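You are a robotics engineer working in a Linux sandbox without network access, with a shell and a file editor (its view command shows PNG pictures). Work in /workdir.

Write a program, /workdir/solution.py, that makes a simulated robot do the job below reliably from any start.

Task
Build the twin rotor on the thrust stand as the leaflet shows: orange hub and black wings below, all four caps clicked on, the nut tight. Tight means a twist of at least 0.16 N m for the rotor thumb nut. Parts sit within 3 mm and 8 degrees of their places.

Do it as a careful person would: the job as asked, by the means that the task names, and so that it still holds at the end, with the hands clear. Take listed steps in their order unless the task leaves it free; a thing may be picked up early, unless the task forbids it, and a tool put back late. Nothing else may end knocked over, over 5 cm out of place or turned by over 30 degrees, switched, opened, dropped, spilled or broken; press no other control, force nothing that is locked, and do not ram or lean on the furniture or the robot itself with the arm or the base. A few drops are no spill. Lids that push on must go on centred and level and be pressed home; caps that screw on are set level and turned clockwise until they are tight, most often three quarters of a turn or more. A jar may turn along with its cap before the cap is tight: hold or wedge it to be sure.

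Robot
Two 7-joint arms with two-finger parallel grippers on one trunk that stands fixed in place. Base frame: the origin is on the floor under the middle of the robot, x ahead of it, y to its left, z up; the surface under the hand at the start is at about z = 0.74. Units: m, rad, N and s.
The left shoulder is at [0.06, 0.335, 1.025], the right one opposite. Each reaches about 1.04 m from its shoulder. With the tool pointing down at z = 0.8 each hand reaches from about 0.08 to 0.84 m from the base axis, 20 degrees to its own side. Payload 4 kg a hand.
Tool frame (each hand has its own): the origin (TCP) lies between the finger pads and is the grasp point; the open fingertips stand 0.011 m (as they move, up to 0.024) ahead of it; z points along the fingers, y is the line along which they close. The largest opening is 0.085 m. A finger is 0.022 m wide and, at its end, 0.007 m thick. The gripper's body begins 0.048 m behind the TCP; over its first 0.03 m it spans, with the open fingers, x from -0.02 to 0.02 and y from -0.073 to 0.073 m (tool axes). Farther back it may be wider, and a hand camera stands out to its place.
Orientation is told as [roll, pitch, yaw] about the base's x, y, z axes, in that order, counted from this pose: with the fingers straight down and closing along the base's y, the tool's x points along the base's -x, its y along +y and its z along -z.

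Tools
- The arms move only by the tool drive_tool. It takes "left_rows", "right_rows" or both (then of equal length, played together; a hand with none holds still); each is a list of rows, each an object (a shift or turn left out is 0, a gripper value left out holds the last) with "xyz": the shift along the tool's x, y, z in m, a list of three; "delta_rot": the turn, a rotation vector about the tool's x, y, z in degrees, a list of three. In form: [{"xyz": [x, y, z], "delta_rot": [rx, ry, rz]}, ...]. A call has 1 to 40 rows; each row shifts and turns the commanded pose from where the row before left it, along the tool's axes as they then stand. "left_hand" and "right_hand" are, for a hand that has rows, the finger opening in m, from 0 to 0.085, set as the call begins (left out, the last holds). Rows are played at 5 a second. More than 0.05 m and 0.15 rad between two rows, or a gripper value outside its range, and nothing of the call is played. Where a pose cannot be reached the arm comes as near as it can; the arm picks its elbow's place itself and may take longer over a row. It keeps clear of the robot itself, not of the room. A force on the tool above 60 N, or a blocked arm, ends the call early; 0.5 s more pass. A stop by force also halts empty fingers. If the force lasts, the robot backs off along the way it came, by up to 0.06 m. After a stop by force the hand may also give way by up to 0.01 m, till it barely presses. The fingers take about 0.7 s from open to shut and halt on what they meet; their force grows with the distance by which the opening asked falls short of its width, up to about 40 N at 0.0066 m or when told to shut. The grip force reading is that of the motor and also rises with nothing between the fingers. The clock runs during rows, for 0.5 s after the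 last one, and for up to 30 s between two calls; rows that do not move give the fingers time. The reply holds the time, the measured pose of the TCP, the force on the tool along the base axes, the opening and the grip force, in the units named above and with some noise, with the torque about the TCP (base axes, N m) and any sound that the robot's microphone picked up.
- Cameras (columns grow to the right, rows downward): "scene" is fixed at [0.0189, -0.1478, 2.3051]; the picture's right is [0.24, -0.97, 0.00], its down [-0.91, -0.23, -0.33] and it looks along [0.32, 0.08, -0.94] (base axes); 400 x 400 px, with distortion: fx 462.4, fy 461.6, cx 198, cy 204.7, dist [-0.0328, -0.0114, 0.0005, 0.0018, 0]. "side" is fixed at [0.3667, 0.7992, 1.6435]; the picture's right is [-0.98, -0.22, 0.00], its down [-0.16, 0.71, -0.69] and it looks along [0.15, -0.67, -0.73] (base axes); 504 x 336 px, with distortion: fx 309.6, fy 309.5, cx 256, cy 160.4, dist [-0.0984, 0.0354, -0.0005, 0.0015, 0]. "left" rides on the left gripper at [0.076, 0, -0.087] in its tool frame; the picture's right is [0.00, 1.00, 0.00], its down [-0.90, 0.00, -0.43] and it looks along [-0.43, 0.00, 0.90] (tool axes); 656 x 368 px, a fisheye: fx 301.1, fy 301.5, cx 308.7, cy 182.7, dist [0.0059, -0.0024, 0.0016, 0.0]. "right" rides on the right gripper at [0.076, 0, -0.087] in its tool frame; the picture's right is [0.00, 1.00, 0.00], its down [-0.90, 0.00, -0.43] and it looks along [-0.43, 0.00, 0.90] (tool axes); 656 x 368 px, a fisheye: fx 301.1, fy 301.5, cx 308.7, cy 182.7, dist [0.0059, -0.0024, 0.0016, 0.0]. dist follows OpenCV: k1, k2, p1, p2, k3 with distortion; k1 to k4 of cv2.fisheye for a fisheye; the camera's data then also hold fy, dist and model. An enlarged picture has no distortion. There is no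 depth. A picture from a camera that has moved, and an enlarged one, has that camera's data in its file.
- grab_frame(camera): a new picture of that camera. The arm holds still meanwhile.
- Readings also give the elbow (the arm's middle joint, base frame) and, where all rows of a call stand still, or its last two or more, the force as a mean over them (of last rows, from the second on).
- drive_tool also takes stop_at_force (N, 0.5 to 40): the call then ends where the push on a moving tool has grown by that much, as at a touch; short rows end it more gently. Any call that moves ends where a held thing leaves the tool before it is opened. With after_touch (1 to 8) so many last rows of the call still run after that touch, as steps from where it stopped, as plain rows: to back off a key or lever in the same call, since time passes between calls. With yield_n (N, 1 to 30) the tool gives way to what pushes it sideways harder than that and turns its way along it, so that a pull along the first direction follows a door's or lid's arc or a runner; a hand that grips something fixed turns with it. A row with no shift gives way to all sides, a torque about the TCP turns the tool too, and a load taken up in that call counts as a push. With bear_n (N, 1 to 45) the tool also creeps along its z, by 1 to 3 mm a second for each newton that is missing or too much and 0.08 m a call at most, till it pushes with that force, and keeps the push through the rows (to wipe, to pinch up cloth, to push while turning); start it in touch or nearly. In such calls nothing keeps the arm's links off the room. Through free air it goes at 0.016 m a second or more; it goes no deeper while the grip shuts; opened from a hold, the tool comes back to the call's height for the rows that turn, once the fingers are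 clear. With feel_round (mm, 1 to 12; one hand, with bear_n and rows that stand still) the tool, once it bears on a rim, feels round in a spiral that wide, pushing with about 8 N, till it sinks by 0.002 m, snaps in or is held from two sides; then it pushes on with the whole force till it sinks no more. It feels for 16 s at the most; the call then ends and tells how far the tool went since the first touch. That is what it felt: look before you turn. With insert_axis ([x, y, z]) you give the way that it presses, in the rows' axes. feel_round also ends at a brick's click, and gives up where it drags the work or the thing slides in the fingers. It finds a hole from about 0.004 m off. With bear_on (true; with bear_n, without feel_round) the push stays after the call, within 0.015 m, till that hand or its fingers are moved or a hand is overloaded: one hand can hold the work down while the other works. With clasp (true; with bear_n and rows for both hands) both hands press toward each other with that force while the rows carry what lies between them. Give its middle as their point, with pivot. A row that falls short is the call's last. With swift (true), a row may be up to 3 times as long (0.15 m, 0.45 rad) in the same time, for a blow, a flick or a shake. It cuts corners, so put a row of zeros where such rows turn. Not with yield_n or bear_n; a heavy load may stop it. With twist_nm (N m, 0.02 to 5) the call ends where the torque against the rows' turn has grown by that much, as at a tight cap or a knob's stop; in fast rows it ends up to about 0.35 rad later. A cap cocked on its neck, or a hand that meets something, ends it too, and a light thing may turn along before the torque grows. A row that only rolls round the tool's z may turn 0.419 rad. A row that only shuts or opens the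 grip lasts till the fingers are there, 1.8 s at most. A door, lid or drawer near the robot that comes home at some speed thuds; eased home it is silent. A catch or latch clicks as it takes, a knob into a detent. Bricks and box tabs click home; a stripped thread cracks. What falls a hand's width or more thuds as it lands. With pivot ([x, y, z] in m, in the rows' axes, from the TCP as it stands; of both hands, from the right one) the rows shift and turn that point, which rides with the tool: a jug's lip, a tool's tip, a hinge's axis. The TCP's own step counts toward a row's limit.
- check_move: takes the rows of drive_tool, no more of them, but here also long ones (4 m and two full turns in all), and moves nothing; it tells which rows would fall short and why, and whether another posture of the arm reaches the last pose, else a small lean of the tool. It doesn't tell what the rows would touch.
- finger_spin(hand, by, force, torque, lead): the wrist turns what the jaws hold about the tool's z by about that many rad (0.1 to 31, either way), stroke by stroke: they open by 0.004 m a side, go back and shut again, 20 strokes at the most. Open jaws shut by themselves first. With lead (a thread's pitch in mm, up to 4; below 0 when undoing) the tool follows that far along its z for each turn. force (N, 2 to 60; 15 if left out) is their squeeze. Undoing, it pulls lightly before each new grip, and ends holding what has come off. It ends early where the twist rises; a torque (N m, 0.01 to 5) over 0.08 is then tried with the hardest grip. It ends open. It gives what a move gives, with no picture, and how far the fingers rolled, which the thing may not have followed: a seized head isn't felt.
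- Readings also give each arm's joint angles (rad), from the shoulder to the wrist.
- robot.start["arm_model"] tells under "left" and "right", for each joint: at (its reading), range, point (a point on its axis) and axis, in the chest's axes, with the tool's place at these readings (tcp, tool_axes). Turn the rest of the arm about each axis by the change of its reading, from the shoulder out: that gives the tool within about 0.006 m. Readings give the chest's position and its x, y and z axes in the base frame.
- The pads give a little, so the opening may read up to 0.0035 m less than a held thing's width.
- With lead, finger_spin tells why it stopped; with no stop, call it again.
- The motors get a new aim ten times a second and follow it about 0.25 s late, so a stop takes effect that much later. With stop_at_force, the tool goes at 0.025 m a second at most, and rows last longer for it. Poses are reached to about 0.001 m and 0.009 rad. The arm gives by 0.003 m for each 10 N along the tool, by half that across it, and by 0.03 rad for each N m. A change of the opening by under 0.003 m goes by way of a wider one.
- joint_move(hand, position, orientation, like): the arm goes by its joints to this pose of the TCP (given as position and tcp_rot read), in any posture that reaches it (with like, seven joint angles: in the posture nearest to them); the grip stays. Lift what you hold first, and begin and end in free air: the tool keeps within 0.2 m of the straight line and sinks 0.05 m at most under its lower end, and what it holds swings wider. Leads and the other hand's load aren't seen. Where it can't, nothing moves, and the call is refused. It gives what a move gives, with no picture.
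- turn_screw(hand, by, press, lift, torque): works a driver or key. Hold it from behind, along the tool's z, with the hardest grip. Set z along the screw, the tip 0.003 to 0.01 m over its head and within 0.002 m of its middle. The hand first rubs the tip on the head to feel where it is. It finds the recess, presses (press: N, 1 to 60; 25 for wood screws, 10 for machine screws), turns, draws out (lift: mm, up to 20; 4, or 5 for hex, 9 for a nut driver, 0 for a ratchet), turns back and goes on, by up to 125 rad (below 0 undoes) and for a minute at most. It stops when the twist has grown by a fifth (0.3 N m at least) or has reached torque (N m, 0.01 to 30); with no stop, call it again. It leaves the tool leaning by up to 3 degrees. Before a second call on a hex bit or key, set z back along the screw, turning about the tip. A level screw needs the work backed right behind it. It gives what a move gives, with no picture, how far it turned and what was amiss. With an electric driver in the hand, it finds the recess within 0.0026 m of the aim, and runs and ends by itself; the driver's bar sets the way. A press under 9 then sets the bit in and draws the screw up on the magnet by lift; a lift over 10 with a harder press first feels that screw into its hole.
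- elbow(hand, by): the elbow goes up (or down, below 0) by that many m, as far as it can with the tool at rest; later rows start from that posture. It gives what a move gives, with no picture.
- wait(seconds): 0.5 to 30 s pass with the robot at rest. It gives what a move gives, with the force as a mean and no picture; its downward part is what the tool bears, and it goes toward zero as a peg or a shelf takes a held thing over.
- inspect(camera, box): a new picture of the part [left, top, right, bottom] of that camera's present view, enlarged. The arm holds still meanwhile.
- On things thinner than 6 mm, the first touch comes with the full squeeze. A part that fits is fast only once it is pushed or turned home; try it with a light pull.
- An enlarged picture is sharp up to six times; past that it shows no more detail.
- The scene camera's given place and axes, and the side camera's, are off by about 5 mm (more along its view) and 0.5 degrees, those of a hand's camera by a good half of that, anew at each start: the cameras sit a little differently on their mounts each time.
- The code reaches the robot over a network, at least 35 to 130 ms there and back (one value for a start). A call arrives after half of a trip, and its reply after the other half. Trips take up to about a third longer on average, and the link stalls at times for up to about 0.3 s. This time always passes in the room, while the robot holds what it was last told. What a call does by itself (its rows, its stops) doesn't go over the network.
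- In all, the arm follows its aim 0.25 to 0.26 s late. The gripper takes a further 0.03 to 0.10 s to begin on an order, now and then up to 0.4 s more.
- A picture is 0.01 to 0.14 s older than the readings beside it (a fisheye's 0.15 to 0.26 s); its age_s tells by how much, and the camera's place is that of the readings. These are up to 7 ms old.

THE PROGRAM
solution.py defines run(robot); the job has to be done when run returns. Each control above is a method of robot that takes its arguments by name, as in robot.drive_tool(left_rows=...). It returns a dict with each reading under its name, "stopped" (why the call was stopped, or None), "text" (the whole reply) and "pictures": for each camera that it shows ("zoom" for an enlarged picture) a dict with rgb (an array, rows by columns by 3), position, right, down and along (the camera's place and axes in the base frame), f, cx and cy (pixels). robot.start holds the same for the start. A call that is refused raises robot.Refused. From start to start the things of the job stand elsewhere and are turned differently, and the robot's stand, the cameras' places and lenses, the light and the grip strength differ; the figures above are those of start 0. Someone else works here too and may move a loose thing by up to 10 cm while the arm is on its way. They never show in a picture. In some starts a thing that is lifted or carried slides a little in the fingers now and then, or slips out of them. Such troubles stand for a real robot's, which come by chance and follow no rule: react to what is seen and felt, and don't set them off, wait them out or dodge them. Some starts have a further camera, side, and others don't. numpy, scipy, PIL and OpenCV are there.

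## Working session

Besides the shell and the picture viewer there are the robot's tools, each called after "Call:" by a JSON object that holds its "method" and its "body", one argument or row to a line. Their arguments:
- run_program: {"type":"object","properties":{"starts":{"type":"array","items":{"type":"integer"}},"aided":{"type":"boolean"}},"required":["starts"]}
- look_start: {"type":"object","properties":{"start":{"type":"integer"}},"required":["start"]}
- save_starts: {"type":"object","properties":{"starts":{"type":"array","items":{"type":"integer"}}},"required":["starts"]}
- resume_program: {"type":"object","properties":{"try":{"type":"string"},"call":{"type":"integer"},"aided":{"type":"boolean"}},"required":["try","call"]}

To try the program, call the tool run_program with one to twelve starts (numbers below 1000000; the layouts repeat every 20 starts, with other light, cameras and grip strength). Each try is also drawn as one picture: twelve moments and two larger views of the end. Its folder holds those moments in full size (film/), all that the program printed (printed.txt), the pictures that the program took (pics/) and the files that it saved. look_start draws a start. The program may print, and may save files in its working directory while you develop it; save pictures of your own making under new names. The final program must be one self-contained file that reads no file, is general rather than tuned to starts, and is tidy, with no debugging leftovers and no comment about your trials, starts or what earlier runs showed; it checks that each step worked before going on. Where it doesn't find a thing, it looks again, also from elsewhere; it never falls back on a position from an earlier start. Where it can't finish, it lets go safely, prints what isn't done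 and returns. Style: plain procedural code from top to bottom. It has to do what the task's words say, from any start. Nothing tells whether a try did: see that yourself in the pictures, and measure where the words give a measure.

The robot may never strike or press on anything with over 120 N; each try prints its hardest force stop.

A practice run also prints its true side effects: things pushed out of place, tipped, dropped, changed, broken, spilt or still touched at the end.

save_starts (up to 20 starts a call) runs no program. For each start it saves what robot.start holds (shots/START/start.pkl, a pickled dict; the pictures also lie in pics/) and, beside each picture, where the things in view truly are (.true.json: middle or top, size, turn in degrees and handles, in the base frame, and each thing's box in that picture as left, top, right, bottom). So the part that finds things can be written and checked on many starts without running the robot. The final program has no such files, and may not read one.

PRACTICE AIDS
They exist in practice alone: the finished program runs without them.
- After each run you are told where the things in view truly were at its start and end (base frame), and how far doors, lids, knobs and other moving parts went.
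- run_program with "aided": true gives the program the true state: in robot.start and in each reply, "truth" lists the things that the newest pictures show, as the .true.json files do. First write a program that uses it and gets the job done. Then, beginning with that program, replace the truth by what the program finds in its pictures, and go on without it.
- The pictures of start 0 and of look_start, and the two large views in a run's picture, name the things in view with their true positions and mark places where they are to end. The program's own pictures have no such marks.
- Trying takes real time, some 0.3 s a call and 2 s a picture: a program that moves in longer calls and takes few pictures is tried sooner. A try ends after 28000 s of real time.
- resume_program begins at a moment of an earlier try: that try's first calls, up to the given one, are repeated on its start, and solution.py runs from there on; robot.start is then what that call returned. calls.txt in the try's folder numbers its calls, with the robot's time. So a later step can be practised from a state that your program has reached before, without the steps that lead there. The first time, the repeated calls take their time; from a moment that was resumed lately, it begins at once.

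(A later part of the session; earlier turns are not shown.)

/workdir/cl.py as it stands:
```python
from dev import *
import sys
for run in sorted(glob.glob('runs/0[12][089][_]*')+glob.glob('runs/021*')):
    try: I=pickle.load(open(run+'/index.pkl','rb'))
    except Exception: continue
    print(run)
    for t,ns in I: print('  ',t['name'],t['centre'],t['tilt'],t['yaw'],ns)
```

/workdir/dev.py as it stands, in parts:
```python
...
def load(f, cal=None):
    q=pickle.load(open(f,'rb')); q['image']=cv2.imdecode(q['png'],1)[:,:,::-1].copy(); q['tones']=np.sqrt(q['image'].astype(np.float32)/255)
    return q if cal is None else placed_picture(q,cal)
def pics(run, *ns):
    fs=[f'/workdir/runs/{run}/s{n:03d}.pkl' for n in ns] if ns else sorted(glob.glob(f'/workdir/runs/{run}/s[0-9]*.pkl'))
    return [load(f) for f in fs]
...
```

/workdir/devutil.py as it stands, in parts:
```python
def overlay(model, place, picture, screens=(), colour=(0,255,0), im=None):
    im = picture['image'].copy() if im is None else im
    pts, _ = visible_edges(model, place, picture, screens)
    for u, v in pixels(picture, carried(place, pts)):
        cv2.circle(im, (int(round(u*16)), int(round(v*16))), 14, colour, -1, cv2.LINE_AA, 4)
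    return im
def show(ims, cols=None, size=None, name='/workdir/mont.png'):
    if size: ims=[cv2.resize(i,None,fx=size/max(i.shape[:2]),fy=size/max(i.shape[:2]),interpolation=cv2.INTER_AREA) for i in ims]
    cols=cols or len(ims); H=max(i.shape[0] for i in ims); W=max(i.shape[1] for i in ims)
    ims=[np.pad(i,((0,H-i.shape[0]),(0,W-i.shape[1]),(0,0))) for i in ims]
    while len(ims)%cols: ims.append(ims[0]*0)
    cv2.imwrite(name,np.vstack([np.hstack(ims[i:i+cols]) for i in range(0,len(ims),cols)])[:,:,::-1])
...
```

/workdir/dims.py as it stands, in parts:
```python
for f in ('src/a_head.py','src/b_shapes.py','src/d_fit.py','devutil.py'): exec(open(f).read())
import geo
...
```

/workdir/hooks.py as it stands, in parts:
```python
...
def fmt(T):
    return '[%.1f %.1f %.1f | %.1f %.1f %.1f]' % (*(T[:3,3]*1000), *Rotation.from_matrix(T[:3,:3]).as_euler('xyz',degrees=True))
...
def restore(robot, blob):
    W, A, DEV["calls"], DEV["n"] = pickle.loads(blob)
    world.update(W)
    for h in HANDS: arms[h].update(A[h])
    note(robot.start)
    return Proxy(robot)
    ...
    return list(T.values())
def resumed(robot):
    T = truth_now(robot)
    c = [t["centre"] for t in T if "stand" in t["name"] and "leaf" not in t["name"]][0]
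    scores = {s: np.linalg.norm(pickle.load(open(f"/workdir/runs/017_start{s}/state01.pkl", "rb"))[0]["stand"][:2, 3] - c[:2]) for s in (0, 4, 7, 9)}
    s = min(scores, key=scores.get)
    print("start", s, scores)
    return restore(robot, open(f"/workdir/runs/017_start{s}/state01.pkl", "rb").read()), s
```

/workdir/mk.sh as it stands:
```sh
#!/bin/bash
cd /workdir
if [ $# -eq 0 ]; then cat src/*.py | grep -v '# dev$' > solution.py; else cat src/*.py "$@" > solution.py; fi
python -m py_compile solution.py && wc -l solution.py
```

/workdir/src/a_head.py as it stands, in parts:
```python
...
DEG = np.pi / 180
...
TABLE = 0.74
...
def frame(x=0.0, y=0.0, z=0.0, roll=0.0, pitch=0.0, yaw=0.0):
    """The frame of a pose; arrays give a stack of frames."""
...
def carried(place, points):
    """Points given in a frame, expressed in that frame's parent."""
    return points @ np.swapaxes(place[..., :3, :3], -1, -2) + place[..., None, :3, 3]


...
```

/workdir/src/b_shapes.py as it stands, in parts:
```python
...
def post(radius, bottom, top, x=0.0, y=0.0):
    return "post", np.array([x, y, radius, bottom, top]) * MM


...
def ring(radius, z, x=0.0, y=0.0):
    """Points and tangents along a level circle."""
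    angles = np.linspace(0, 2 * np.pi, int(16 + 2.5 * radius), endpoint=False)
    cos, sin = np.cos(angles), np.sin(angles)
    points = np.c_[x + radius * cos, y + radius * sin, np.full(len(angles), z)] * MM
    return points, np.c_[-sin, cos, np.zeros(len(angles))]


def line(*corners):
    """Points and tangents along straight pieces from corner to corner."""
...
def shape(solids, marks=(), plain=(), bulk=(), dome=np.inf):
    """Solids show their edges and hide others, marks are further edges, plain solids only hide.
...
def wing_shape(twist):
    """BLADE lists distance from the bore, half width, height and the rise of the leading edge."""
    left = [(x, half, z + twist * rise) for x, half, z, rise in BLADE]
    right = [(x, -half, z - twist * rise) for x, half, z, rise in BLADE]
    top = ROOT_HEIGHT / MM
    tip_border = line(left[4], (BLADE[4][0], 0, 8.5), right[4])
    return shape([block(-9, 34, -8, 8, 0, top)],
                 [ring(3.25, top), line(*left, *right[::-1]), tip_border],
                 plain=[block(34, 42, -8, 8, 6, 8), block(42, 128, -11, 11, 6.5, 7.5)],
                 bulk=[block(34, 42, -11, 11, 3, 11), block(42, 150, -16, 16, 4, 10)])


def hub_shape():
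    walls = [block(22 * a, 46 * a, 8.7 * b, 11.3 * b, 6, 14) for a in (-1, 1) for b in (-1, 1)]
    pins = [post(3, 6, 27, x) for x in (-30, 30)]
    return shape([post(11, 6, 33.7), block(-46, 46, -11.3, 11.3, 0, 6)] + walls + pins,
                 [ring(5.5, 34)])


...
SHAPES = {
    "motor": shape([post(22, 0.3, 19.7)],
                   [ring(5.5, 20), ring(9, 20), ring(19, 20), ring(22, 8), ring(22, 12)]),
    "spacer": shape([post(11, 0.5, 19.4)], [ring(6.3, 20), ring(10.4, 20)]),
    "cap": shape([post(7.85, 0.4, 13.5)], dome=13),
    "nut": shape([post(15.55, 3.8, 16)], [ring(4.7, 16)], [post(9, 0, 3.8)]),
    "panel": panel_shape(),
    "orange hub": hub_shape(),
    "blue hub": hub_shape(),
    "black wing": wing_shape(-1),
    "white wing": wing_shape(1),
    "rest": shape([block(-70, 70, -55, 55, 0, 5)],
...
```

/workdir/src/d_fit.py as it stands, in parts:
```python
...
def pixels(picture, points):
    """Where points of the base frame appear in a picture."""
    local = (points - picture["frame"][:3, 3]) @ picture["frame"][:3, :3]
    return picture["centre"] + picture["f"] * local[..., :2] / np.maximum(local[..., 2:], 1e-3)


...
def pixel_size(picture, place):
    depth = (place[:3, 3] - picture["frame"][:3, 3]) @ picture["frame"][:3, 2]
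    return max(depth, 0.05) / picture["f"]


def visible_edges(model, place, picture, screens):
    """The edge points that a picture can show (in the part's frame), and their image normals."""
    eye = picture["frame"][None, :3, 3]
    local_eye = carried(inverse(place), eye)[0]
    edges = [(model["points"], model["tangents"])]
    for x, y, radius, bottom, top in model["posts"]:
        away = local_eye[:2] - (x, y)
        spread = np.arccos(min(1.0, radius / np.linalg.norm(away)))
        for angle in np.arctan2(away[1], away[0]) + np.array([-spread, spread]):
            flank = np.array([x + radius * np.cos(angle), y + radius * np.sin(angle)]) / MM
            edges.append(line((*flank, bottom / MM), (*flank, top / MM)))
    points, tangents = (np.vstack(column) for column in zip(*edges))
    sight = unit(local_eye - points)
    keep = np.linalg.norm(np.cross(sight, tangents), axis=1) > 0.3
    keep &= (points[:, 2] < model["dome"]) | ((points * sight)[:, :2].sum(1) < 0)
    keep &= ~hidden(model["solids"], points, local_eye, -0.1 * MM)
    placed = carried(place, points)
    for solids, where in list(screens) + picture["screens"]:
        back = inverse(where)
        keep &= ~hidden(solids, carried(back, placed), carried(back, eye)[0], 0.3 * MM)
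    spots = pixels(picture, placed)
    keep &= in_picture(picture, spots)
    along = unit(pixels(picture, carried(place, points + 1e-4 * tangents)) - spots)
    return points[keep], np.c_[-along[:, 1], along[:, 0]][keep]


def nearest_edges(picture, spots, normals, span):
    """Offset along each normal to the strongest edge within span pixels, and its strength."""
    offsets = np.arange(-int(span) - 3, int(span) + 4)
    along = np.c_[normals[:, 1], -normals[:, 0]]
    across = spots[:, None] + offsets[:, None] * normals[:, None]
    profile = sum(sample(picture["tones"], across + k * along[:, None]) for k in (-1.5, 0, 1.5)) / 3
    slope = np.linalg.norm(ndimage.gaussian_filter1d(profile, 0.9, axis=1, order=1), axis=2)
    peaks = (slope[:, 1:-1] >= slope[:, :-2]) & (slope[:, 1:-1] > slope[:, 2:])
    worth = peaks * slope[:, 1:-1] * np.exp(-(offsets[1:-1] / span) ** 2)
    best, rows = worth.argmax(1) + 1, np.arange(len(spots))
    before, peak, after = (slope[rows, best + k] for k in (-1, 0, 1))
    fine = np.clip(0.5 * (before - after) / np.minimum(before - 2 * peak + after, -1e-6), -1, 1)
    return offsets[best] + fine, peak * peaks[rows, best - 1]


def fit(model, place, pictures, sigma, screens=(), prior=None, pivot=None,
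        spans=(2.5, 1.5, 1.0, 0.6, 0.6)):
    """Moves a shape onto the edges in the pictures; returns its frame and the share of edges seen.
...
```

```bash
cd /workdir && for r in 018_start4 019_start9 020_start0 021_start7; do echo $r; grep -m1 '^t:' runs/$r/replies.txt; head -3 runs/$r/calls.txt; ls runs/$r | head -30 | tr '\n' ' '; done; for s in 4 9 0 7; do tail -1 runs/017_start$s/calls.txt; done; cat tr.py
```

```text
018_start4
t: 524.7
1 3.4 s drive_tool
2 3.5 s inspect
3 5.7 s drive_tool
aim.txt calls.txt detail.txt film film.png index.pkl pics printed.txt replies.txt s101.pkl s102.pkl s103.pkl s104.pkl s105.pkl s106.pkl s107.pkl s108.pkl s109.pkl s110.pkl s111.pkl s112.pkl s113.pkl s114.pkl s115.pkl s116.pkl s117.pkl s118.pkl s119.pkl s120.pkl s121.pkl 019_start9
t: 584.5
1 3.4 s drive_tool
2 3.5 s inspect
3 5.8 s drive_tool
aim.txt calls.txt film film.png index.pkl pics printed.txt replies.txt s101.pkl s102.pkl s103.pkl s104.pkl s105.pkl s106.pkl s107.pkl s108.pkl s109.pkl s110.pkl s111.pkl s112.pkl s113.pkl s114.pkl s115.pkl s116.pkl s117.pkl s118.pkl s119.pkl s120.pkl s121.pkl s122.pkl 020_start0
t: 508.2
1 3.4 s drive_tool
2 3.5 s inspect
3 5.8 s drive_tool
aim.txt calls.txt film film.png index.pkl pics printed.txt replies.txt s101.pkl s102.pkl s103.pkl s104.pkl s105.pkl s106.pkl s107.pkl s108.pkl s109.pkl s110.pkl s111.pkl s112.pkl s113.pkl s114.pkl s115.pkl s116.pkl s117.pkl s118.pkl s119.pkl s120.pkl s121.pkl s122.pkl 021_start7
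t: 567.4
1 3.4 s drive_tool
2 3.5 s inspect
3 5.8 s drive_tool
aim.txt calls.txt film film.png index.pkl pics printed.txt replies.txt s101.pkl s102.pkl s103.pkl s104.pkl s105.pkl s106.pkl s107.pkl s108.pkl s109.pkl s110.pkl s111.pkl s112.pkl s113.pkl s114.pkl s115.pkl s116.pkl s117.pkl s118.pkl s119.pkl s120.pkl s121.pkl s122.pkl 203 517.7 s joint_move
225 579.8 s drive_tool
196 504.0 s drive_tool
218 565.5 s joint_move
import json,glob
def truth(s):
    out={}
    for f in glob.glob(f'/workdir/shots/{s}/pics/*.true.json'):
        for t in json.load(open(f))['things']:
            out[(t['name'],tuple(t['centre']))]=t
    return [out[k] for k in sorted(out)]
if __name__=='__main__':
  for s in range(20):
    print(s,'; '.join(f"{''.join(w[:2] for w in t['name'].split())} {t['centre'][0]:.2f},{t['centre'][1]:.2f}"+(f",{t['centre'][2]:.3f},y{t['yaw']:.0f},t{t['tilt']}" if 'wing' in t['name'] else f",y{t['yaw']:.0f}" if 'hub' in t['name'] else '')+('' if t['tilt']==0 or 'wing' in t['name'] else ' TILT') for t in truth(s)))
  print({k for s in range(20) for t in truth(s) for k in t})
  print({(t['name'],tuple(t['size']),t['centre'][2]) for s in range(20) for t in truth(s)})
```

```bash
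cd /workdir && python - <<'E'
s=open('hooks.py').read()
a=s.index('def resumed(robot)')
s=s[:a]+'''def resumed(robot):
    scores = {s: abs(robot.start["t"] - t) for s, t in ((0, 504.0), (4, 517.7), (7, 565.5), (9, 579.8))}
    s = min(scores, key=scores.get)
    print("start", s, scores)
    return restore(robot, open(f"/workdir/runs/017_start{s}/state01.pkl", "rb").read()), s
'''
open('hooks.py','w').write(s)
E
./mk.sh hooks.py close.py
```

```text
1913 solution.py
```

Call:
{"method": "resume_program", "body": {
  "try": "017_start7",
  "call": 218,
  "aided": true
}}

```text
start 7: the program ran to its end; ended at 872 s after 120 calls; force stops 0; side effects: none; picture: runs/022_start7/film.png
truly, at the start (base frame, m): ring motor middle [0.432, 0.179, 0.75], turned -161.0 degrees; orange rotor hub middle [0.601, 0.258, 0.757], turned -171.0 degrees; black rotor wing middle [0.337, 0.458, 0.744], turned 103.0 degrees; black rotor wing middle [0.524, 0.029, 0.745], turned -86.0 degrees; spacer sleeve middle [0.287, 0.161, 0.75], turned -122.0 degrees; ring motor middle [0.31, -0.284, 0.75], turned 82.0 degrees; blue rotor hub middle [0.741, -0.177, 0.757], turned 164.0 degrees; white rotor wing middle [0.3, 0.025, 0.744], turned 43.0 degrees; white rotor wing middle [0.458, -0.318, 0.751], turned -152.0 degrees; solar panel middle [0.654, -0.026, 0.748], turned 66.0 degrees; pin cap middle [0.336, 0.142, 0.747], turned 149.0 degrees; pin cap middle [0.593, 0.145, 0.747], turned -54.0 degrees; pin cap middle [0.36, -0.206, 0.747], turned 79.0 degrees; pin cap middle [0.374, -0.093, 0.747], turned -118.0 degrees; rotor thumb nut middle [0.633, 0.08, 0.748], turned -2.0 degrees
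truly, at the end (base frame, m): ring motor middle [0.441, 0.198, 0.75], turned 180.0 degrees; orange rotor hub middle [0.574, 0.233, 0.759], turned -143.0 degrees; black rotor wing middle [0.389, 0.429, 0.745], turned 12.0 degrees; black rotor wing middle [0.524, 0.029, 0.745], turned -86.0 degrees; spacer sleeve middle [0.388, 0.327, 0.75], turned 16.0 degrees; ring motor middle [0.324, -0.32, 0.75], turned 66.0 degrees; blue rotor hub middle [0.682, -0.19, 0.757], turned 162.0 degrees; white rotor wing middle [0.255, 0.052, 0.744], turned 108.0 degrees; white rotor wing middle [0.465, -0.316, 0.751], turned -72.0 degrees; solar panel middle [0.624, -0.037, 0.748], turned 66.0 degrees; pin cap middle [0.348, -0.409, 0.748], turned -97.0 degrees; pin cap middle [0.585, 0.11, 0.748], turned -126.0 degrees; pin cap middle [0.359, -0.23, 0.747], turned 77.0 degrees; pin cap middle [0.408, -0.08, 0.747], turned 38.0 degrees; rotor thumb nut middle [0.717, -0.117, 0.748], turned 12.0 degrees; wing rest middle [0.485, 0.295, 0.745], turned 90.0 degrees
start 7 {0: 56.799999999999955, 4: 43.09999999999991, 7: 4.7000000000000455, 9: 19.0}
```

```bash
cd /workdir; ls runs | tail -2; cat runs/022*/printed.txt; python cl.py | tail -0; python - <<'E'
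import pickle,glob
r=glob.glob('/workdir/runs/022*')[0]
for t,ns in pickle.load(open(r+'/index.pkl','rb')): print(t['name'],t['centre'],t['tilt'],t['yaw'],ns)
E
```

```text
021_start7
022_start7
start 7 {0: 56.799999999999955, 4: 43.09999999999991, 7: 4.7000000000000455, 9: 19.0}
pin cap [0.348, -0.409, 0.748] 90 -97.0 [101, 102, 103]
white rotor wing [0.465, -0.316, 0.751] 5 -72.0 [104, 105, 106]
rotor thumb nut [0.717, -0.117, 0.748] 0 12.0 [107, 108, 109]
pin cap [0.408, -0.08, 0.747] 180 38.0 [110, 111, 112]
black rotor wing [0.524, 0.029, 0.745] 10 -86.0 [113, 114, 115]
white rotor wing [0.255, 0.052, 0.744] 3 108.0 [116, 117, 118]
pin cap [0.585, 0.11, 0.748] 90 -126.0 [119, 120, 121]
orange rotor hub [0.574, 0.233, 0.759] 13 -143.0 [122, 123, 124]
spacer sleeve [0.388, 0.327, 0.75] 180 16.0 [125, 126, 127]
black rotor wing [0.389, 0.429, 0.745] 178 12.0 [128, 129, 130]Exception ignored on flushing sys.stdout:
BrokenPipeError: [Errno 32] Broken pipe
```

Call:
{"method": "resume_program", "body": {
  "try": "017_start9",
  "call": 225,
  "aided": true
}}

```text
start 9: the program ran to its end; ended at 896 s after 122 calls; force stops 0; side effects: rt cap low0 is still touched; picture: runs/023_start9/film.png
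truly, at the start (base frame, m): ring motor middle [0.47, 0.269, 0.75], turned -113.0 degrees; orange rotor hub middle [0.428, 0.439, 0.757], turned -122.0 degrees; black rotor wing middle [0.56, 0.333, 0.751], turned 111.0 degrees; black rotor wing middle [0.579, 0.534, 0.744], turned 119.0 degrees; spacer sleeve middle [0.624, 0.088, 0.75], turned -147.0 degrees; ring motor middle [0.454, -0.245, 0.75], turned 100.0 degrees; blue rotor hub middle [0.543, -0.048, 0.757], turned -133.0 degrees; white rotor wing middle [0.384, 0.051, 0.744], turned 148.0 degrees; white rotor wing middle [0.382, 0.225, 0.744], turned 107.0 degrees; solar panel middle [0.76, 0.088, 0.748], turned 158.0 degrees; pin cap middle [0.345, 0.342, 0.747], turned 175.0 degrees; pin cap middle [0.734, 0.235, 0.747], turned 68.0 degrees; pin cap middle [0.451, -0.083, 0.747], turned -57.0 degrees; pin cap middle [0.491, -0.116, 0.747], turned 171.0 degrees; rotor thumb nut middle [0.706, -0.106, 0.748], turned -72.0 degrees; wing rest middle [0.585, -0.205, 0.745], turned -90.0 degrees
truly, at the end (base frame, m): ring motor middle [0.452, 0.514, 0.75], turned 117.0 degrees; orange rotor hub middle [0.503, 0.483, 0.751], turned 59.0 degrees; black rotor wing middle [0.549, 0.318, 0.748], turned 44.0 degrees; black rotor wing middle [0.564, 0.52, 0.745], turned 143.0 degrees; spacer sleeve middle [0.623, 0.088, 0.75], turned -137.0 degrees; ring motor middle [0.443, -0.266, 0.75], turned 94.0 degrees; blue rotor hub middle [0.532, -0.056, 0.757], turned -125.0 degrees; white rotor wing middle [0.386, 0.073, 0.744], turned 125.0 degrees; white rotor wing middle [0.361, 0.229, 0.745], turned -169.0 degrees; solar panel middle [0.777, 0.083, 0.748], turned 152.0 degrees; pin cap middle [0.712,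 0.621, 0.747], turned -44.0 degrees; pin cap middle [0.417, -0.009, 0.748], turned -39.0 degrees; pin cap middle [0.485, -0.124, 0.748], turned -166.0 degrees; rotor thumb nut middle [0.565, -0.047, 0.756], turned -148.0 degrees; wing rest middle [0.595, 0.33, 0.745], turned 111.0 degrees
start 9 {0: 73.89999999999998, 4: 60.19999999999993, 7: 12.399999999999977, 9: 1.8999999999999773}
```

Call:
{"method": "resume_program", "body": {
  "try": "017_start4",
  "call": 203,
  "aided": true
}}

```text
start 4: the program ran to its end; ended at 812 s after 114 calls; force stops 0; side effects: rt cap low0 on the floor; rt cap high0 on the floor; rt wing high1 on the floor; picture: runs/024_start4/film.png
truly, at the start (base frame, m): ring motor middle [0.472, -0.055, 0.75], turned -50.0 degrees; orange rotor hub middle [0.441, 0.36, 0.757], turned 4.0 degrees; black rotor wing middle [0.737, -0.048, 0.748], turned -167.0 degrees; black rotor wing middle [0.676, 0.428, 0.744], turned 87.0 degrees; spacer sleeve middle [0.454, 0.169, 0.75], turned -119.0 degrees; ring motor middle [0.61, -0.162, 0.75], turned 152.0 degrees; blue rotor hub middle [0.761, -0.246, 0.757], turned -15.0 degrees; white rotor wing middle [0.494, -0.541, 0.744], turned -49.0 degrees; white rotor wing middle [0.437, -0.193, 0.744], turned 44.0 degrees; solar panel middle [0.573, 0.1, 0.748], turned 31.0 degrees; pin cap middle [0.458, 0.444, 0.747], turned -121.0 degrees; pin cap middle [0.774, 0.301, 0.747], turned 80.0 degrees; pin cap middle [0.476, -0.383, 0.747], turned 9.0 degrees; pin cap middle [0.77, -0.435, 0.747], turned 167.0 degrees; rotor thumb nut middle [0.747, -0.167, 0.748], turned -18.0 degrees
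truly, at the end (base frame, m): ring motor middle [0.471, -0.068, 0.762], turned -70.0 degrees; orange rotor hub middle [0.455, 0.368, 0.757], turned 4.0 degrees; black rotor wing middle [0.717, -0.034, 0.749], turned -177.0 degrees; black rotor wing middle [0.76, 0.457, 0.744], turned 106.0 degrees; spacer sleeve middle [0.532, 0.458, 0.751], turned 165.0 degrees; ring motor middle [0.64, -0.289, 0.755], turned 160.0 degrees; blue rotor hub middle [0.752, -0.288, 0.751], turned -18.0 degrees; white rotor wing middle [0.508, -0.507, 0.745], turned 17.0 degrees; white rotor wing middle [0.005, -0.355, 0.004], turned -161.0 degrees; solar panel middle [0.568, 0.113, 0.748], turned 32.0 degrees; pin cap middle [0.7, 0.236, 0.748], turned 34.0 degrees; pin cap middle [0.735, -0.454, 0.747], turned -88.0 degrees; rotor thumb nut middle [0.734, -0.318, 0.748], turned 158.0 degrees; wing rest middle [0.635, 0.245, 0.745], turned 90.0 degrees
start 4 {0: 14.700000000000045, 4: 1.0, 7: 46.799999999999955, 9: 61.09999999999991}
```

Call:
{"method": "resume_program", "body": {
  "try": "017_start0",
  "call": 196,
  "aided": true
}}

```text
start 0: the program ran to its end; ended at 739 s after 99 calls; force stops 0; side effects: rt cap high1 on the floor; picture: runs/025_start0/film.png
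truly, at the start (base frame, m): ring motor middle [0.381, -0.043, 0.75], turned 1.0 degrees; orange rotor hub middle [0.617, 0.228, 0.757], turned 19.0 degrees; black rotor wing middle [0.385, 0.061, 0.744], turned 1.0 degrees; black rotor wing middle [0.483, 0.388, 0.746], turned 78.0 degrees; spacer sleeve middle [0.477, -0.072, 0.75], turned 12.0 degrees; ring motor middle [0.479, 0.124, 0.75], turned 113.0 degrees; blue rotor hub middle [0.614, -0.453, 0.757], turned 102.0 degrees; white rotor wing middle [0.443, -0.418, 0.744], turned -115.0 degrees; white rotor wing middle [0.79, -0.267, 0.744], turned -72.0 degrees; solar panel middle [0.757, 0.002, 0.748], turned -19.0 degrees; pin cap middle [0.56, 0.419, 0.747], turned 77.0 degrees; pin cap middle [0.362, 0.119, 0.747], turned -121.0 degrees; pin cap middle [0.334, -0.174, 0.747], turned 17.0 degrees; pin cap middle [0.476, -0.017, 0.747], turned -136.0 degrees; rotor thumb nut middle [0.648, 0.032, 0.748], turned -130.0 degrees; wing rest middle [0.47, 0.249, 0.745], turned 78.0 degrees
truly, at the end (base frame, m): ring motor middle [0.341, 0.016, 0.75], turned 1.0 degrees; orange rotor hub middle [0.656, 0.117, 0.751], turned 17.0 degrees; black rotor wing middle [0.397, 0.12, 0.744], turned -48.0 degrees; black rotor wing middle [0.475, 0.393, 0.746], turned 81.0 degrees; spacer sleeve middle [0.393, -0.321, 0.75], turned -77.0 degrees; ring motor middle [0.482, 0.125, 0.75], turned 124.0 degrees; blue rotor hub middle [0.631, -0.452, 0.757], turned 65.0 degrees; white rotor wing middle [0.434, -0.435, 0.744], turned -116.0 degrees; white rotor wing middle [0.941, -0.138, 0.744], turned -63.0 degrees; solar panel middle [0.73, 0.012, 0.748], turned -20.0 degrees; pin cap middle [0.561, 0.42, 0.747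], turned 77.0 degrees; pin cap middle [0.427, 0.123, 0.747], turned 56.0 degrees; pin cap middle [0.386, -0.206, 0.747], turned 82.0 degrees; rotor thumb nut middle [0.603, 0.061, 0.758], turned -117.0 degrees; wing rest middle [0.47, 0.248, 0.745], turned 78.0 degrees
start 0 {0: 2.3000000000000114, 4: 16.000000000000057, 7: 63.80000000000001, 9: 78.09999999999997}
```

```bash
cd /workdir; cat > cl.py <<'E'
import pickle,glob
for r in sorted(glob.glob('/workdir/runs/02[2345]*')):
    print(r, open(r+'/printed.txt').read()[:8])
    for t,ns in pickle.load(open(r+'/index.pkl','rb')): print('  ',t['name'],t['centre'],t['tilt'],t['yaw'],ns)
E
python cl.py
```

```text
/workdir/runs/022_start7 start 7 
   pin cap [0.348, -0.409, 0.748] 90 -97.0 [101, 102, 103]
   white rotor wing [0.465, -0.316, 0.751] 5 -72.0 [104, 105, 106]
   rotor thumb nut [0.717, -0.117, 0.748] 0 12.0 [107, 108, 109]
   pin cap [0.408, -0.08, 0.747] 180 38.0 [110, 111, 112]
   black rotor wing [0.524, 0.029, 0.745] 10 -86.0 [113, 114, 115]
   white rotor wing [0.255, 0.052, 0.744] 3 108.0 [116, 117, 118]
   pin cap [0.585, 0.11, 0.748] 90 -126.0 [119, 120, 121]
   orange rotor hub [0.574, 0.233, 0.759] 13 -143.0 [122, 123, 124]
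   spacer sleeve [0.388, 0.327, 0.75] 180 16.0 [125, 126, 127]
   black rotor wing [0.389, 0.429, 0.745] 178 12.0 [128, 129, 130]
/workdir/runs/023_start9 start 9 
   pin cap [0.485, -0.124, 0.748] 90 -166.0 [101, 102, 103]
   rotor thumb nut [0.565, -0.047, 0.756] 143 -148.0 [104, 105, 106]
   pin cap [0.417, -0.009, 0.748] 90 -39.0 [107, 108, 109]
   white rotor wing [0.386, 0.073, 0.744] 3 125.0 [110, 111, 112]
   white rotor wing [0.361, 0.229, 0.745] 178 -169.0 [113, 114, 115]
   black rotor wing [0.549, 0.318, 0.748] 170 44.0 [116, 117, 118]
   orange rotor hub [0.503, 0.483, 0.751] 90 59.0 [119, 120, 121]
   ring motor [0.452, 0.514, 0.75] 180 117.0 [122, 123, 124]
   black rotor wing [0.564, 0.52, 0.745] 178 143.0 [125, 126, 127]
   pin cap [0.712, 0.621, 0.747] 180 -44.0 [128, 129, 130]
/workdir/runs/024_start4 start 4 
   white rotor wing [0.508, -0.507, 0.745] 178 17.0 [101, 102, 103]
   pin cap [0.735, -0.454, 0.747] 180 -88.0 [104, 105, 106]
   rotor thumb nut [0.734, -0.318, 0.748] 180 158.0 [107, 108, 109]
   blue rotor hub [0.752, -0.288, 0.751] 90 -18.0 [110, 111, 112]
   ring motor [0.471, -0.068, 0.762] 90 -70.0 [113, 114, 115]
   black rotor wing [0.717, -0.034, 0.749] 2 -177.0 [116, 117, 118]
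   pin cap [0.7, 0.236, 0.748] 90 34.0 [119, 120, 121]
   black rotor wing [0.76, 0.457, 0.744] 3 106.0 [122, 123, 124]
   spacer sleeve [0.532, 0.458, 0.751] 90 165.0 [125, 126, 127]
/workdir/runs/025_start0 start 0 
   white rotor wing [0.434, -0.435, 0.744] 3 -116.0 [101, 102, 103]
   spacer sleeve [0.393, -0.321, 0.75] 180 -77.0 [104, 105, 106]
   pin cap [0.386, -0.206, 0.747] 180 82.0 [107, 108, 109]
   rotor thumb nut [0.603, 0.061, 0.758] 0 -117.0 [110, 111, 112]
   orange rotor hub [0.656, 0.117, 0.751] 90 17.0 [113, 114, 115]
   black rotor wing [0.397, 0.12, 0.744] 3 -48.0 [116, 117, 118]
   black rotor wing [0.475, 0.393, 0.746] 4 81.0 [119, 120, 121]
```

```bash
cd /workdir && cat > cl.py <<'E'
from dev import *
RUNS=['022_start7','023_start9','024_start4','025_start0']
def index(): return [(r,t,ns) for r in RUNS for t,ns in pickle.load(open(f'/workdir/runs/{r}/index.pkl','rb'))]
if __name__=='__main__':
    ims=[]
    for r,t,ns in index():
        if re.search(sys.argv[1],t['name']) if (re:=__import__('re')) else 0:
            for p in pics(r,*ns)[:int(sys.argv[2])]:
                im=cv2.resize(p['image'],(int(sys.argv[3]),)*2,interpolation=cv2.INTER_AREA); cv2.putText(im,'%s %d'%(t['name'][:5],t['tilt']),(4,16),0,.5,(0,255,0),1); ims.append(im)
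    show(ims,int(sys.argv[4]))
E
python cl.py 'cap|nut|motor|spacer|hub' 2 190 8
```

```text
(no output)
```

View /workdir/mont.png

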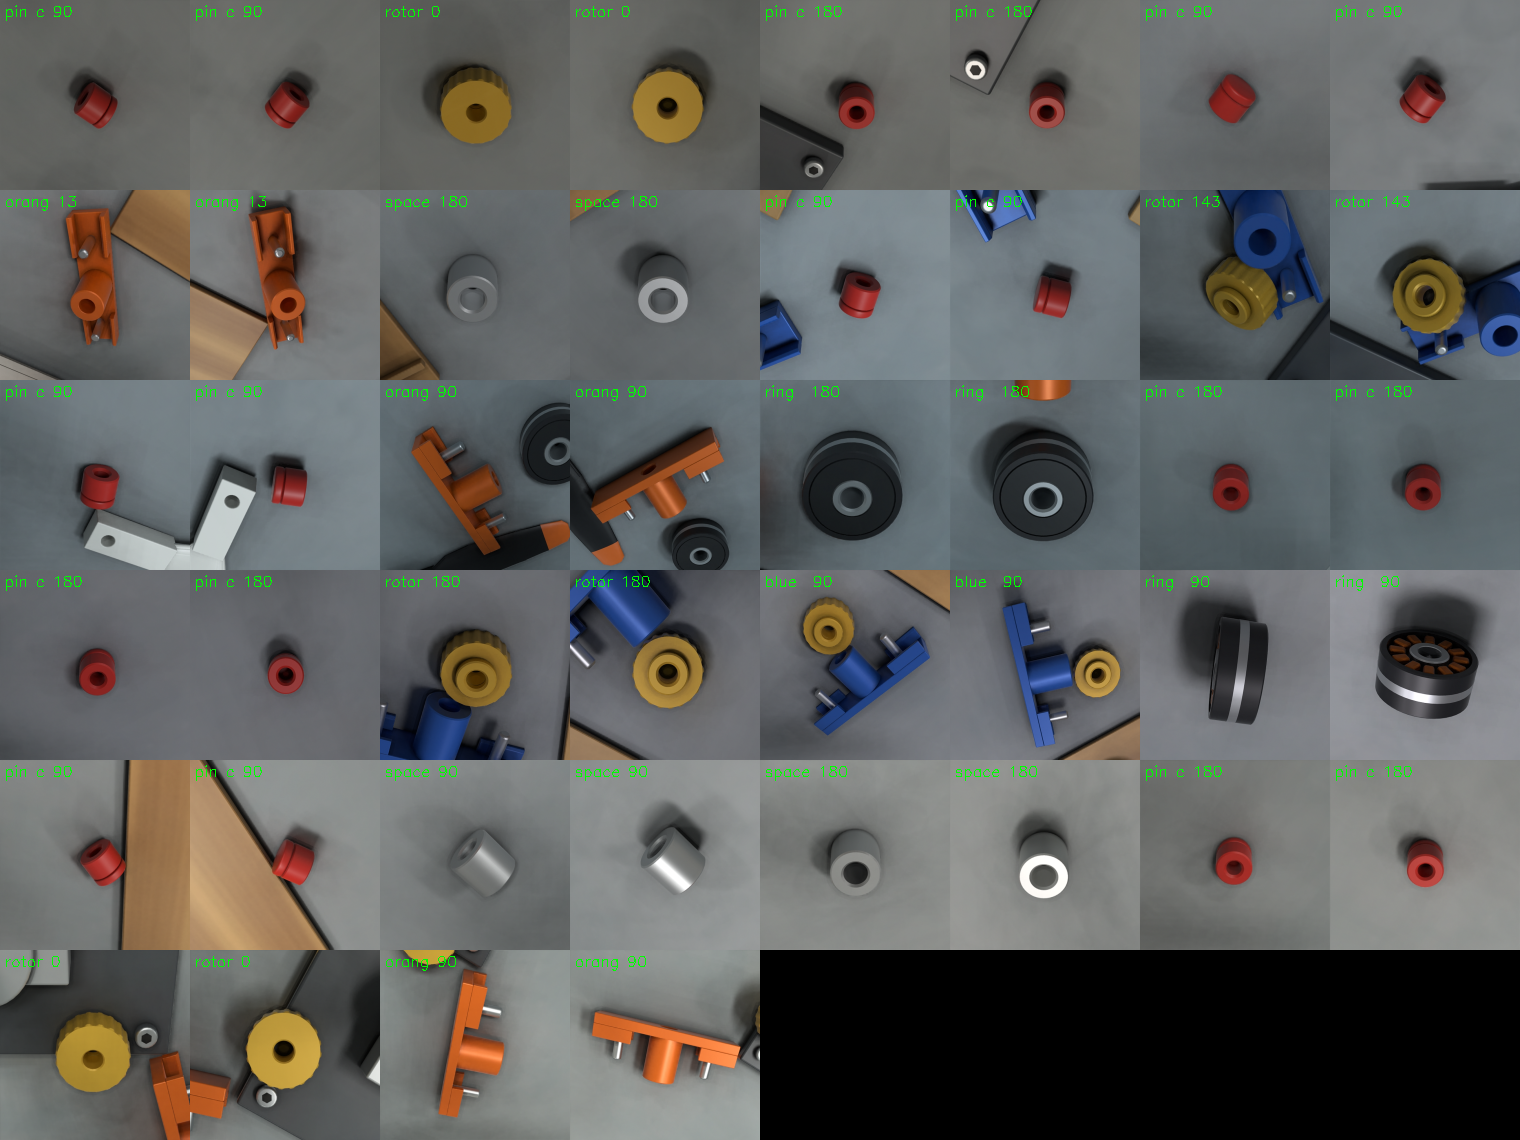

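```bash
cd /workdir && cat > t.py <<'E'
from cl import *
ims=[]
for r,t,ns in index():
    if 'wing' in t['name']:
        k=NAMES[t['name']]
        if (k=='white wing' and r in('023_start9',)) or (k=='black wing' and (r,ns[0]) in (('022_start7',128),('025_start0',116))):
            T=frame(*t['centre'],0,0,t['yaw']*DEG)@frame(-.045,0,0)
            for p in pics(r,*ns):
                c=pixels(p,T[None,:3,3])[0]; h=int(.05/pixel_size(p,T))
                im=cv2.getRectSubPix(p['image'],(2*h,2*h),tuple(c)); im=cv2.resize(im,(380,380),interpolation=cv2.INTER_CUBIC)
                im=(np.sqrt(im/255)*255).astype(np.uint8) if 'black' in k else im
                cv2.putText(im,'%s %d px %.2f'%(k,t['tilt'],pixel_size(p,T)*1000),(4,16),0,.5,(0,255,0),1); ims.append(im)
show([ims[i+3*j] for i in range(3) for j in range(4)],4)
E
python t.py
```

```text
(no output)
```

View /workdir/mont.png

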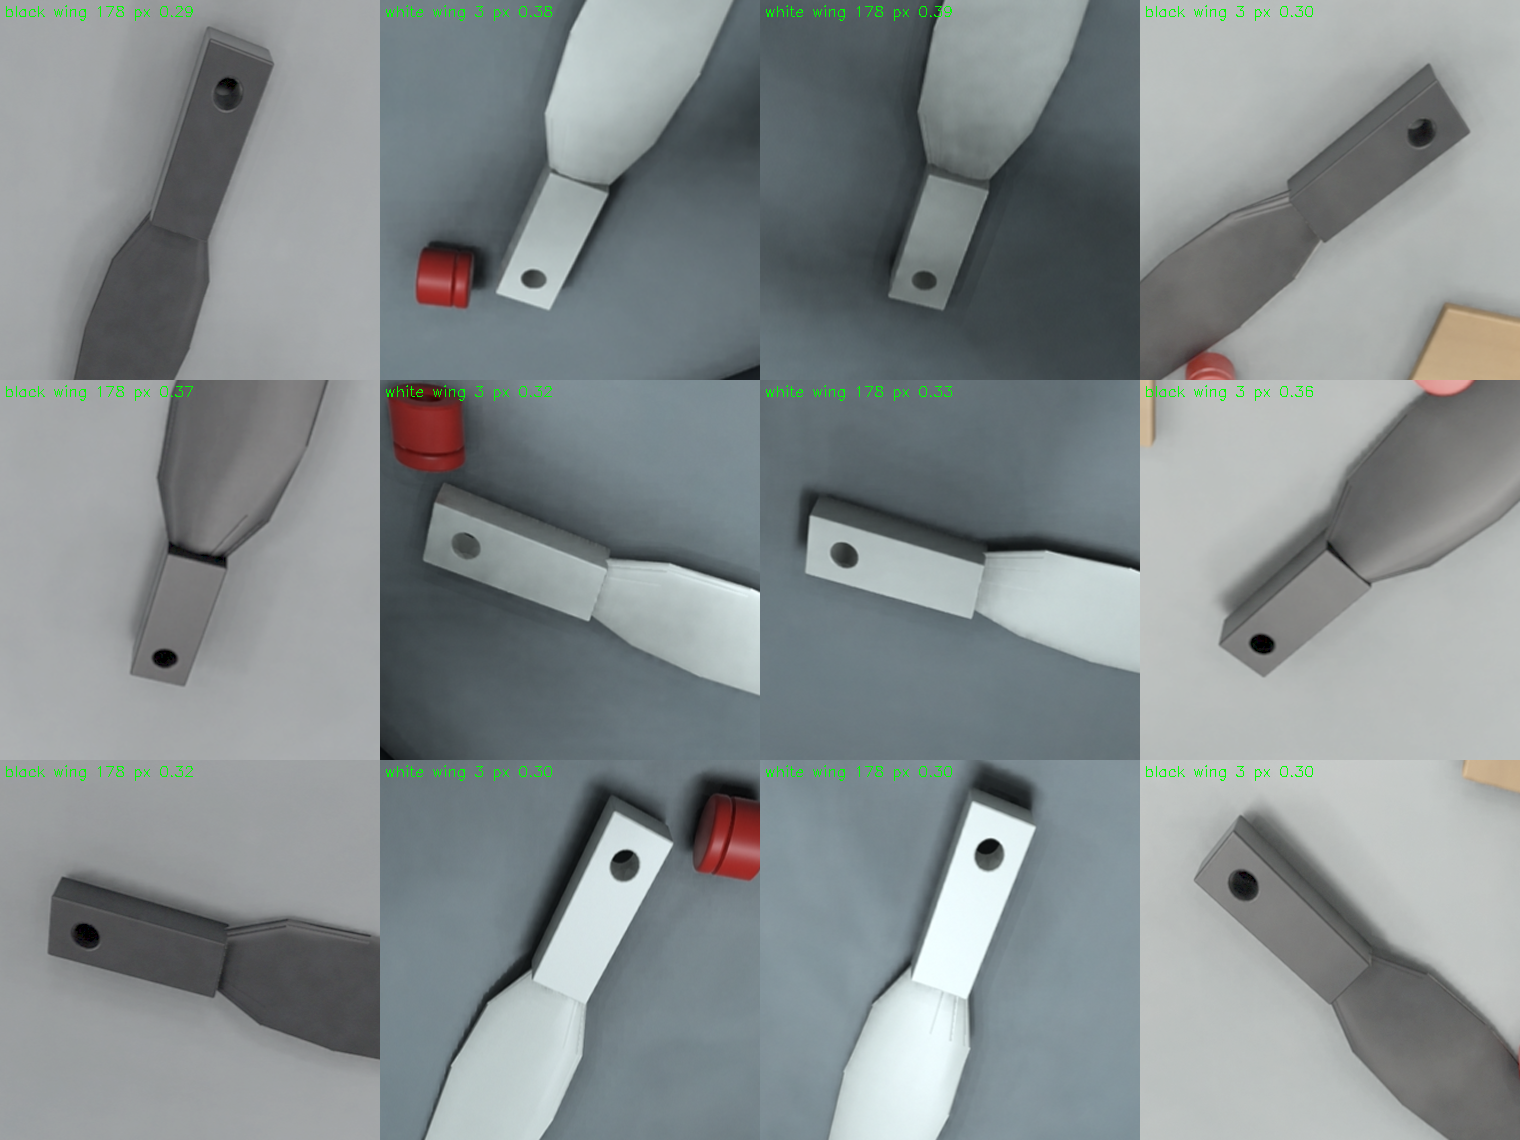

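```bash
cd /workdir && cp -r src old/src_017 && python - <<'E'
s=open('src/b_shapes.py').read()
s=s.replace("[ring(3.25, top), line(*left","[ring(3.25, 0), ring(3.25, top), line(*left")
s=s.replace("""                 [ring(5.5, 34)])""","""                 [ring(5.5, 0), ring(5.5, 34)])""")
s=s.replace("""    "motor": shape([post(22, 0.3, 19.7)],
                   [ring(5.5, 20), ring(9, 20), ring(19, 20), ring(22, 8), ring(22, 12)]),
    "spacer": shape([post(11, 0.5, 19.4)], [ring(6.3, 20), ring(10.4, 20)]),
    "cap": shape([post(7.85, 0.4, 13.5)], dome=13),
    "nut": shape([post(15.55, 3.8, 16)], [ring(4.7, 16)], [post(9, 0, 3.8)]),
""","""    "motor": shape([post(22, 0.3, 19.7)], [ring(radius, z) for radius in (5.5, 9, 19)
                                           for z in (0, 20)] + [ring(22, 8), ring(22, 12)]),
    "spacer": shape([post(11, 0.5, 19.4)], [ring(radius, z) for radius in (6.3, 10.4) for z in (0, 20)]),
    "cap": shape([post(7.85, 0.4, 13.5)], [ring(3.3, 0), ring(7.85, 10)], dome=13),
    "nut": shape([post(15.55, 3.8, 16)], [ring(4.7, 0), ring(9, 0), ring(4.7, 16)], [post(9, 0, 3.8)]),
""")
open('src/b_shapes.py','w').write(s)
s=open('src/d_fit.py').read()
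s=s.replace("""    keep &= (points[:, 2] < model["dome"]) | ((points * sight)[:, :2].sum(1) < 0)
""","""    if local_eye[2] > model["dome"]:
        keep &= (points[:, 2] < model["dome"]) | ((points * sight)[:, :2].sum(1) < 0)
""")
s=s.replace('''def nearest_edges(''','''def edge_count(model, place, pictures, screens):
    return sum(len(visible_edges(model, place, picture, screens)[0]) for picture in pictures)


def nearest_edges(''')
open('src/d_fit.py','w').write(s)
E
cat > t.py <<'E'
from cl import *
def resting(kind, tip):
    turn = frame(pitch=tip*DEG) @ frame(yaw=np.pi / 2 * ("hub" in kind and tip > 0))
    corners = carried(turn, SHAPES[kind]["corners"])
    return frame(*-corners.mean(0)[:2], -corners[:, 2].min()) @ turn
ims=[]
for r,t,ns in index():
    k=NAMES[t['name']]
    if k in sys.argv[1] and t['tilt'] in (0,90,180):
        P=pics(r,*ns); m=SHAPES[k]; c=t['centre']; res=[]
        for yaw in range(0,360 if t['tilt']==90 else 1,15):
            g=frame(c[0],c[1],TABLE+(.01 if c[2]>.755 and k=='nut' else 0),yaw=yaw*DEG)
            pl,sh=fit(m,g@resting(k,t['tilt']),P,[3,3,2,1,1,10],pivot=g)
            res.append((sh,yaw,pl))
        sh,yaw,pl=max(res,key=lambda x:x[0]); print(k,t['tilt'],'%.2f'%sh,fmt(pl),c)
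        if len(ims)<12:
          for p in P[:3]:
            cc=pixels(p,carried(pl,m['corners']).mean(0)[None])[0]; h=int(float(sys.argv[2])/pixel_size(p,pl))
            f=370/(2*h); q=dict(p); q['image']=cv2.resize(cv2.getRectSubPix(p['image'],(2*h,2*h),tuple(cc)),(370,370),interpolation=cv2.INTER_CUBIC)
            q['image']=(np.sqrt(q['image']/255)*255).astype(np.uint8)
            q['centre']=(p['centre']-cc)*f+184.5; q['f']=p['f']*f
            ims.append(overlay(m,pl,q))
show([ims[i+3*j] for i in range(3) for j in range(len(ims)//3)],len(ims)//3)
E
python t.py cap .013
```

```text
cap 90 0.94 [355.1 -409.3 748.2 | 178.8 89.6 -8.0] [0.348, -0.409, 0.748]
cap 180 0.97 [408.0 -80.0 753.6 | 179.9 -0.0 -180.0] [0.408, -0.08, 0.747]
cap 90 0.94 [590.8 106.1 748.5 | 179.2 89.9 -35.1] [0.585, 0.11, 0.748]
cap 90 0.87 [487.2 -131.2 748.6 | 178.1 89.8 -78.6] [0.485, -0.124, 0.748]
cap 90 0.85 [412.7 -14.2 747.9 | -0.1 89.4 50.9] [0.417, -0.009, 0.748]
cap 180 0.93 [711.4 620.5 754.5 | 179.5 0.3 -180.0] [0.712, 0.621, 0.747]
cap 180 0.99 [734.7 -453.6 753.6 | 179.8 0.1 -180.0] [0.735, -0.454, 0.747]
cap 90 0.86 [703.5 229.8 748.1 | -1.7 89.8 120.6] [0.7, 0.236, 0.748]
cap 180 0.96 [385.8 -206.2 753.5 | 179.9 0.1 180.0] [0.386, -0.206, 0.747]
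```

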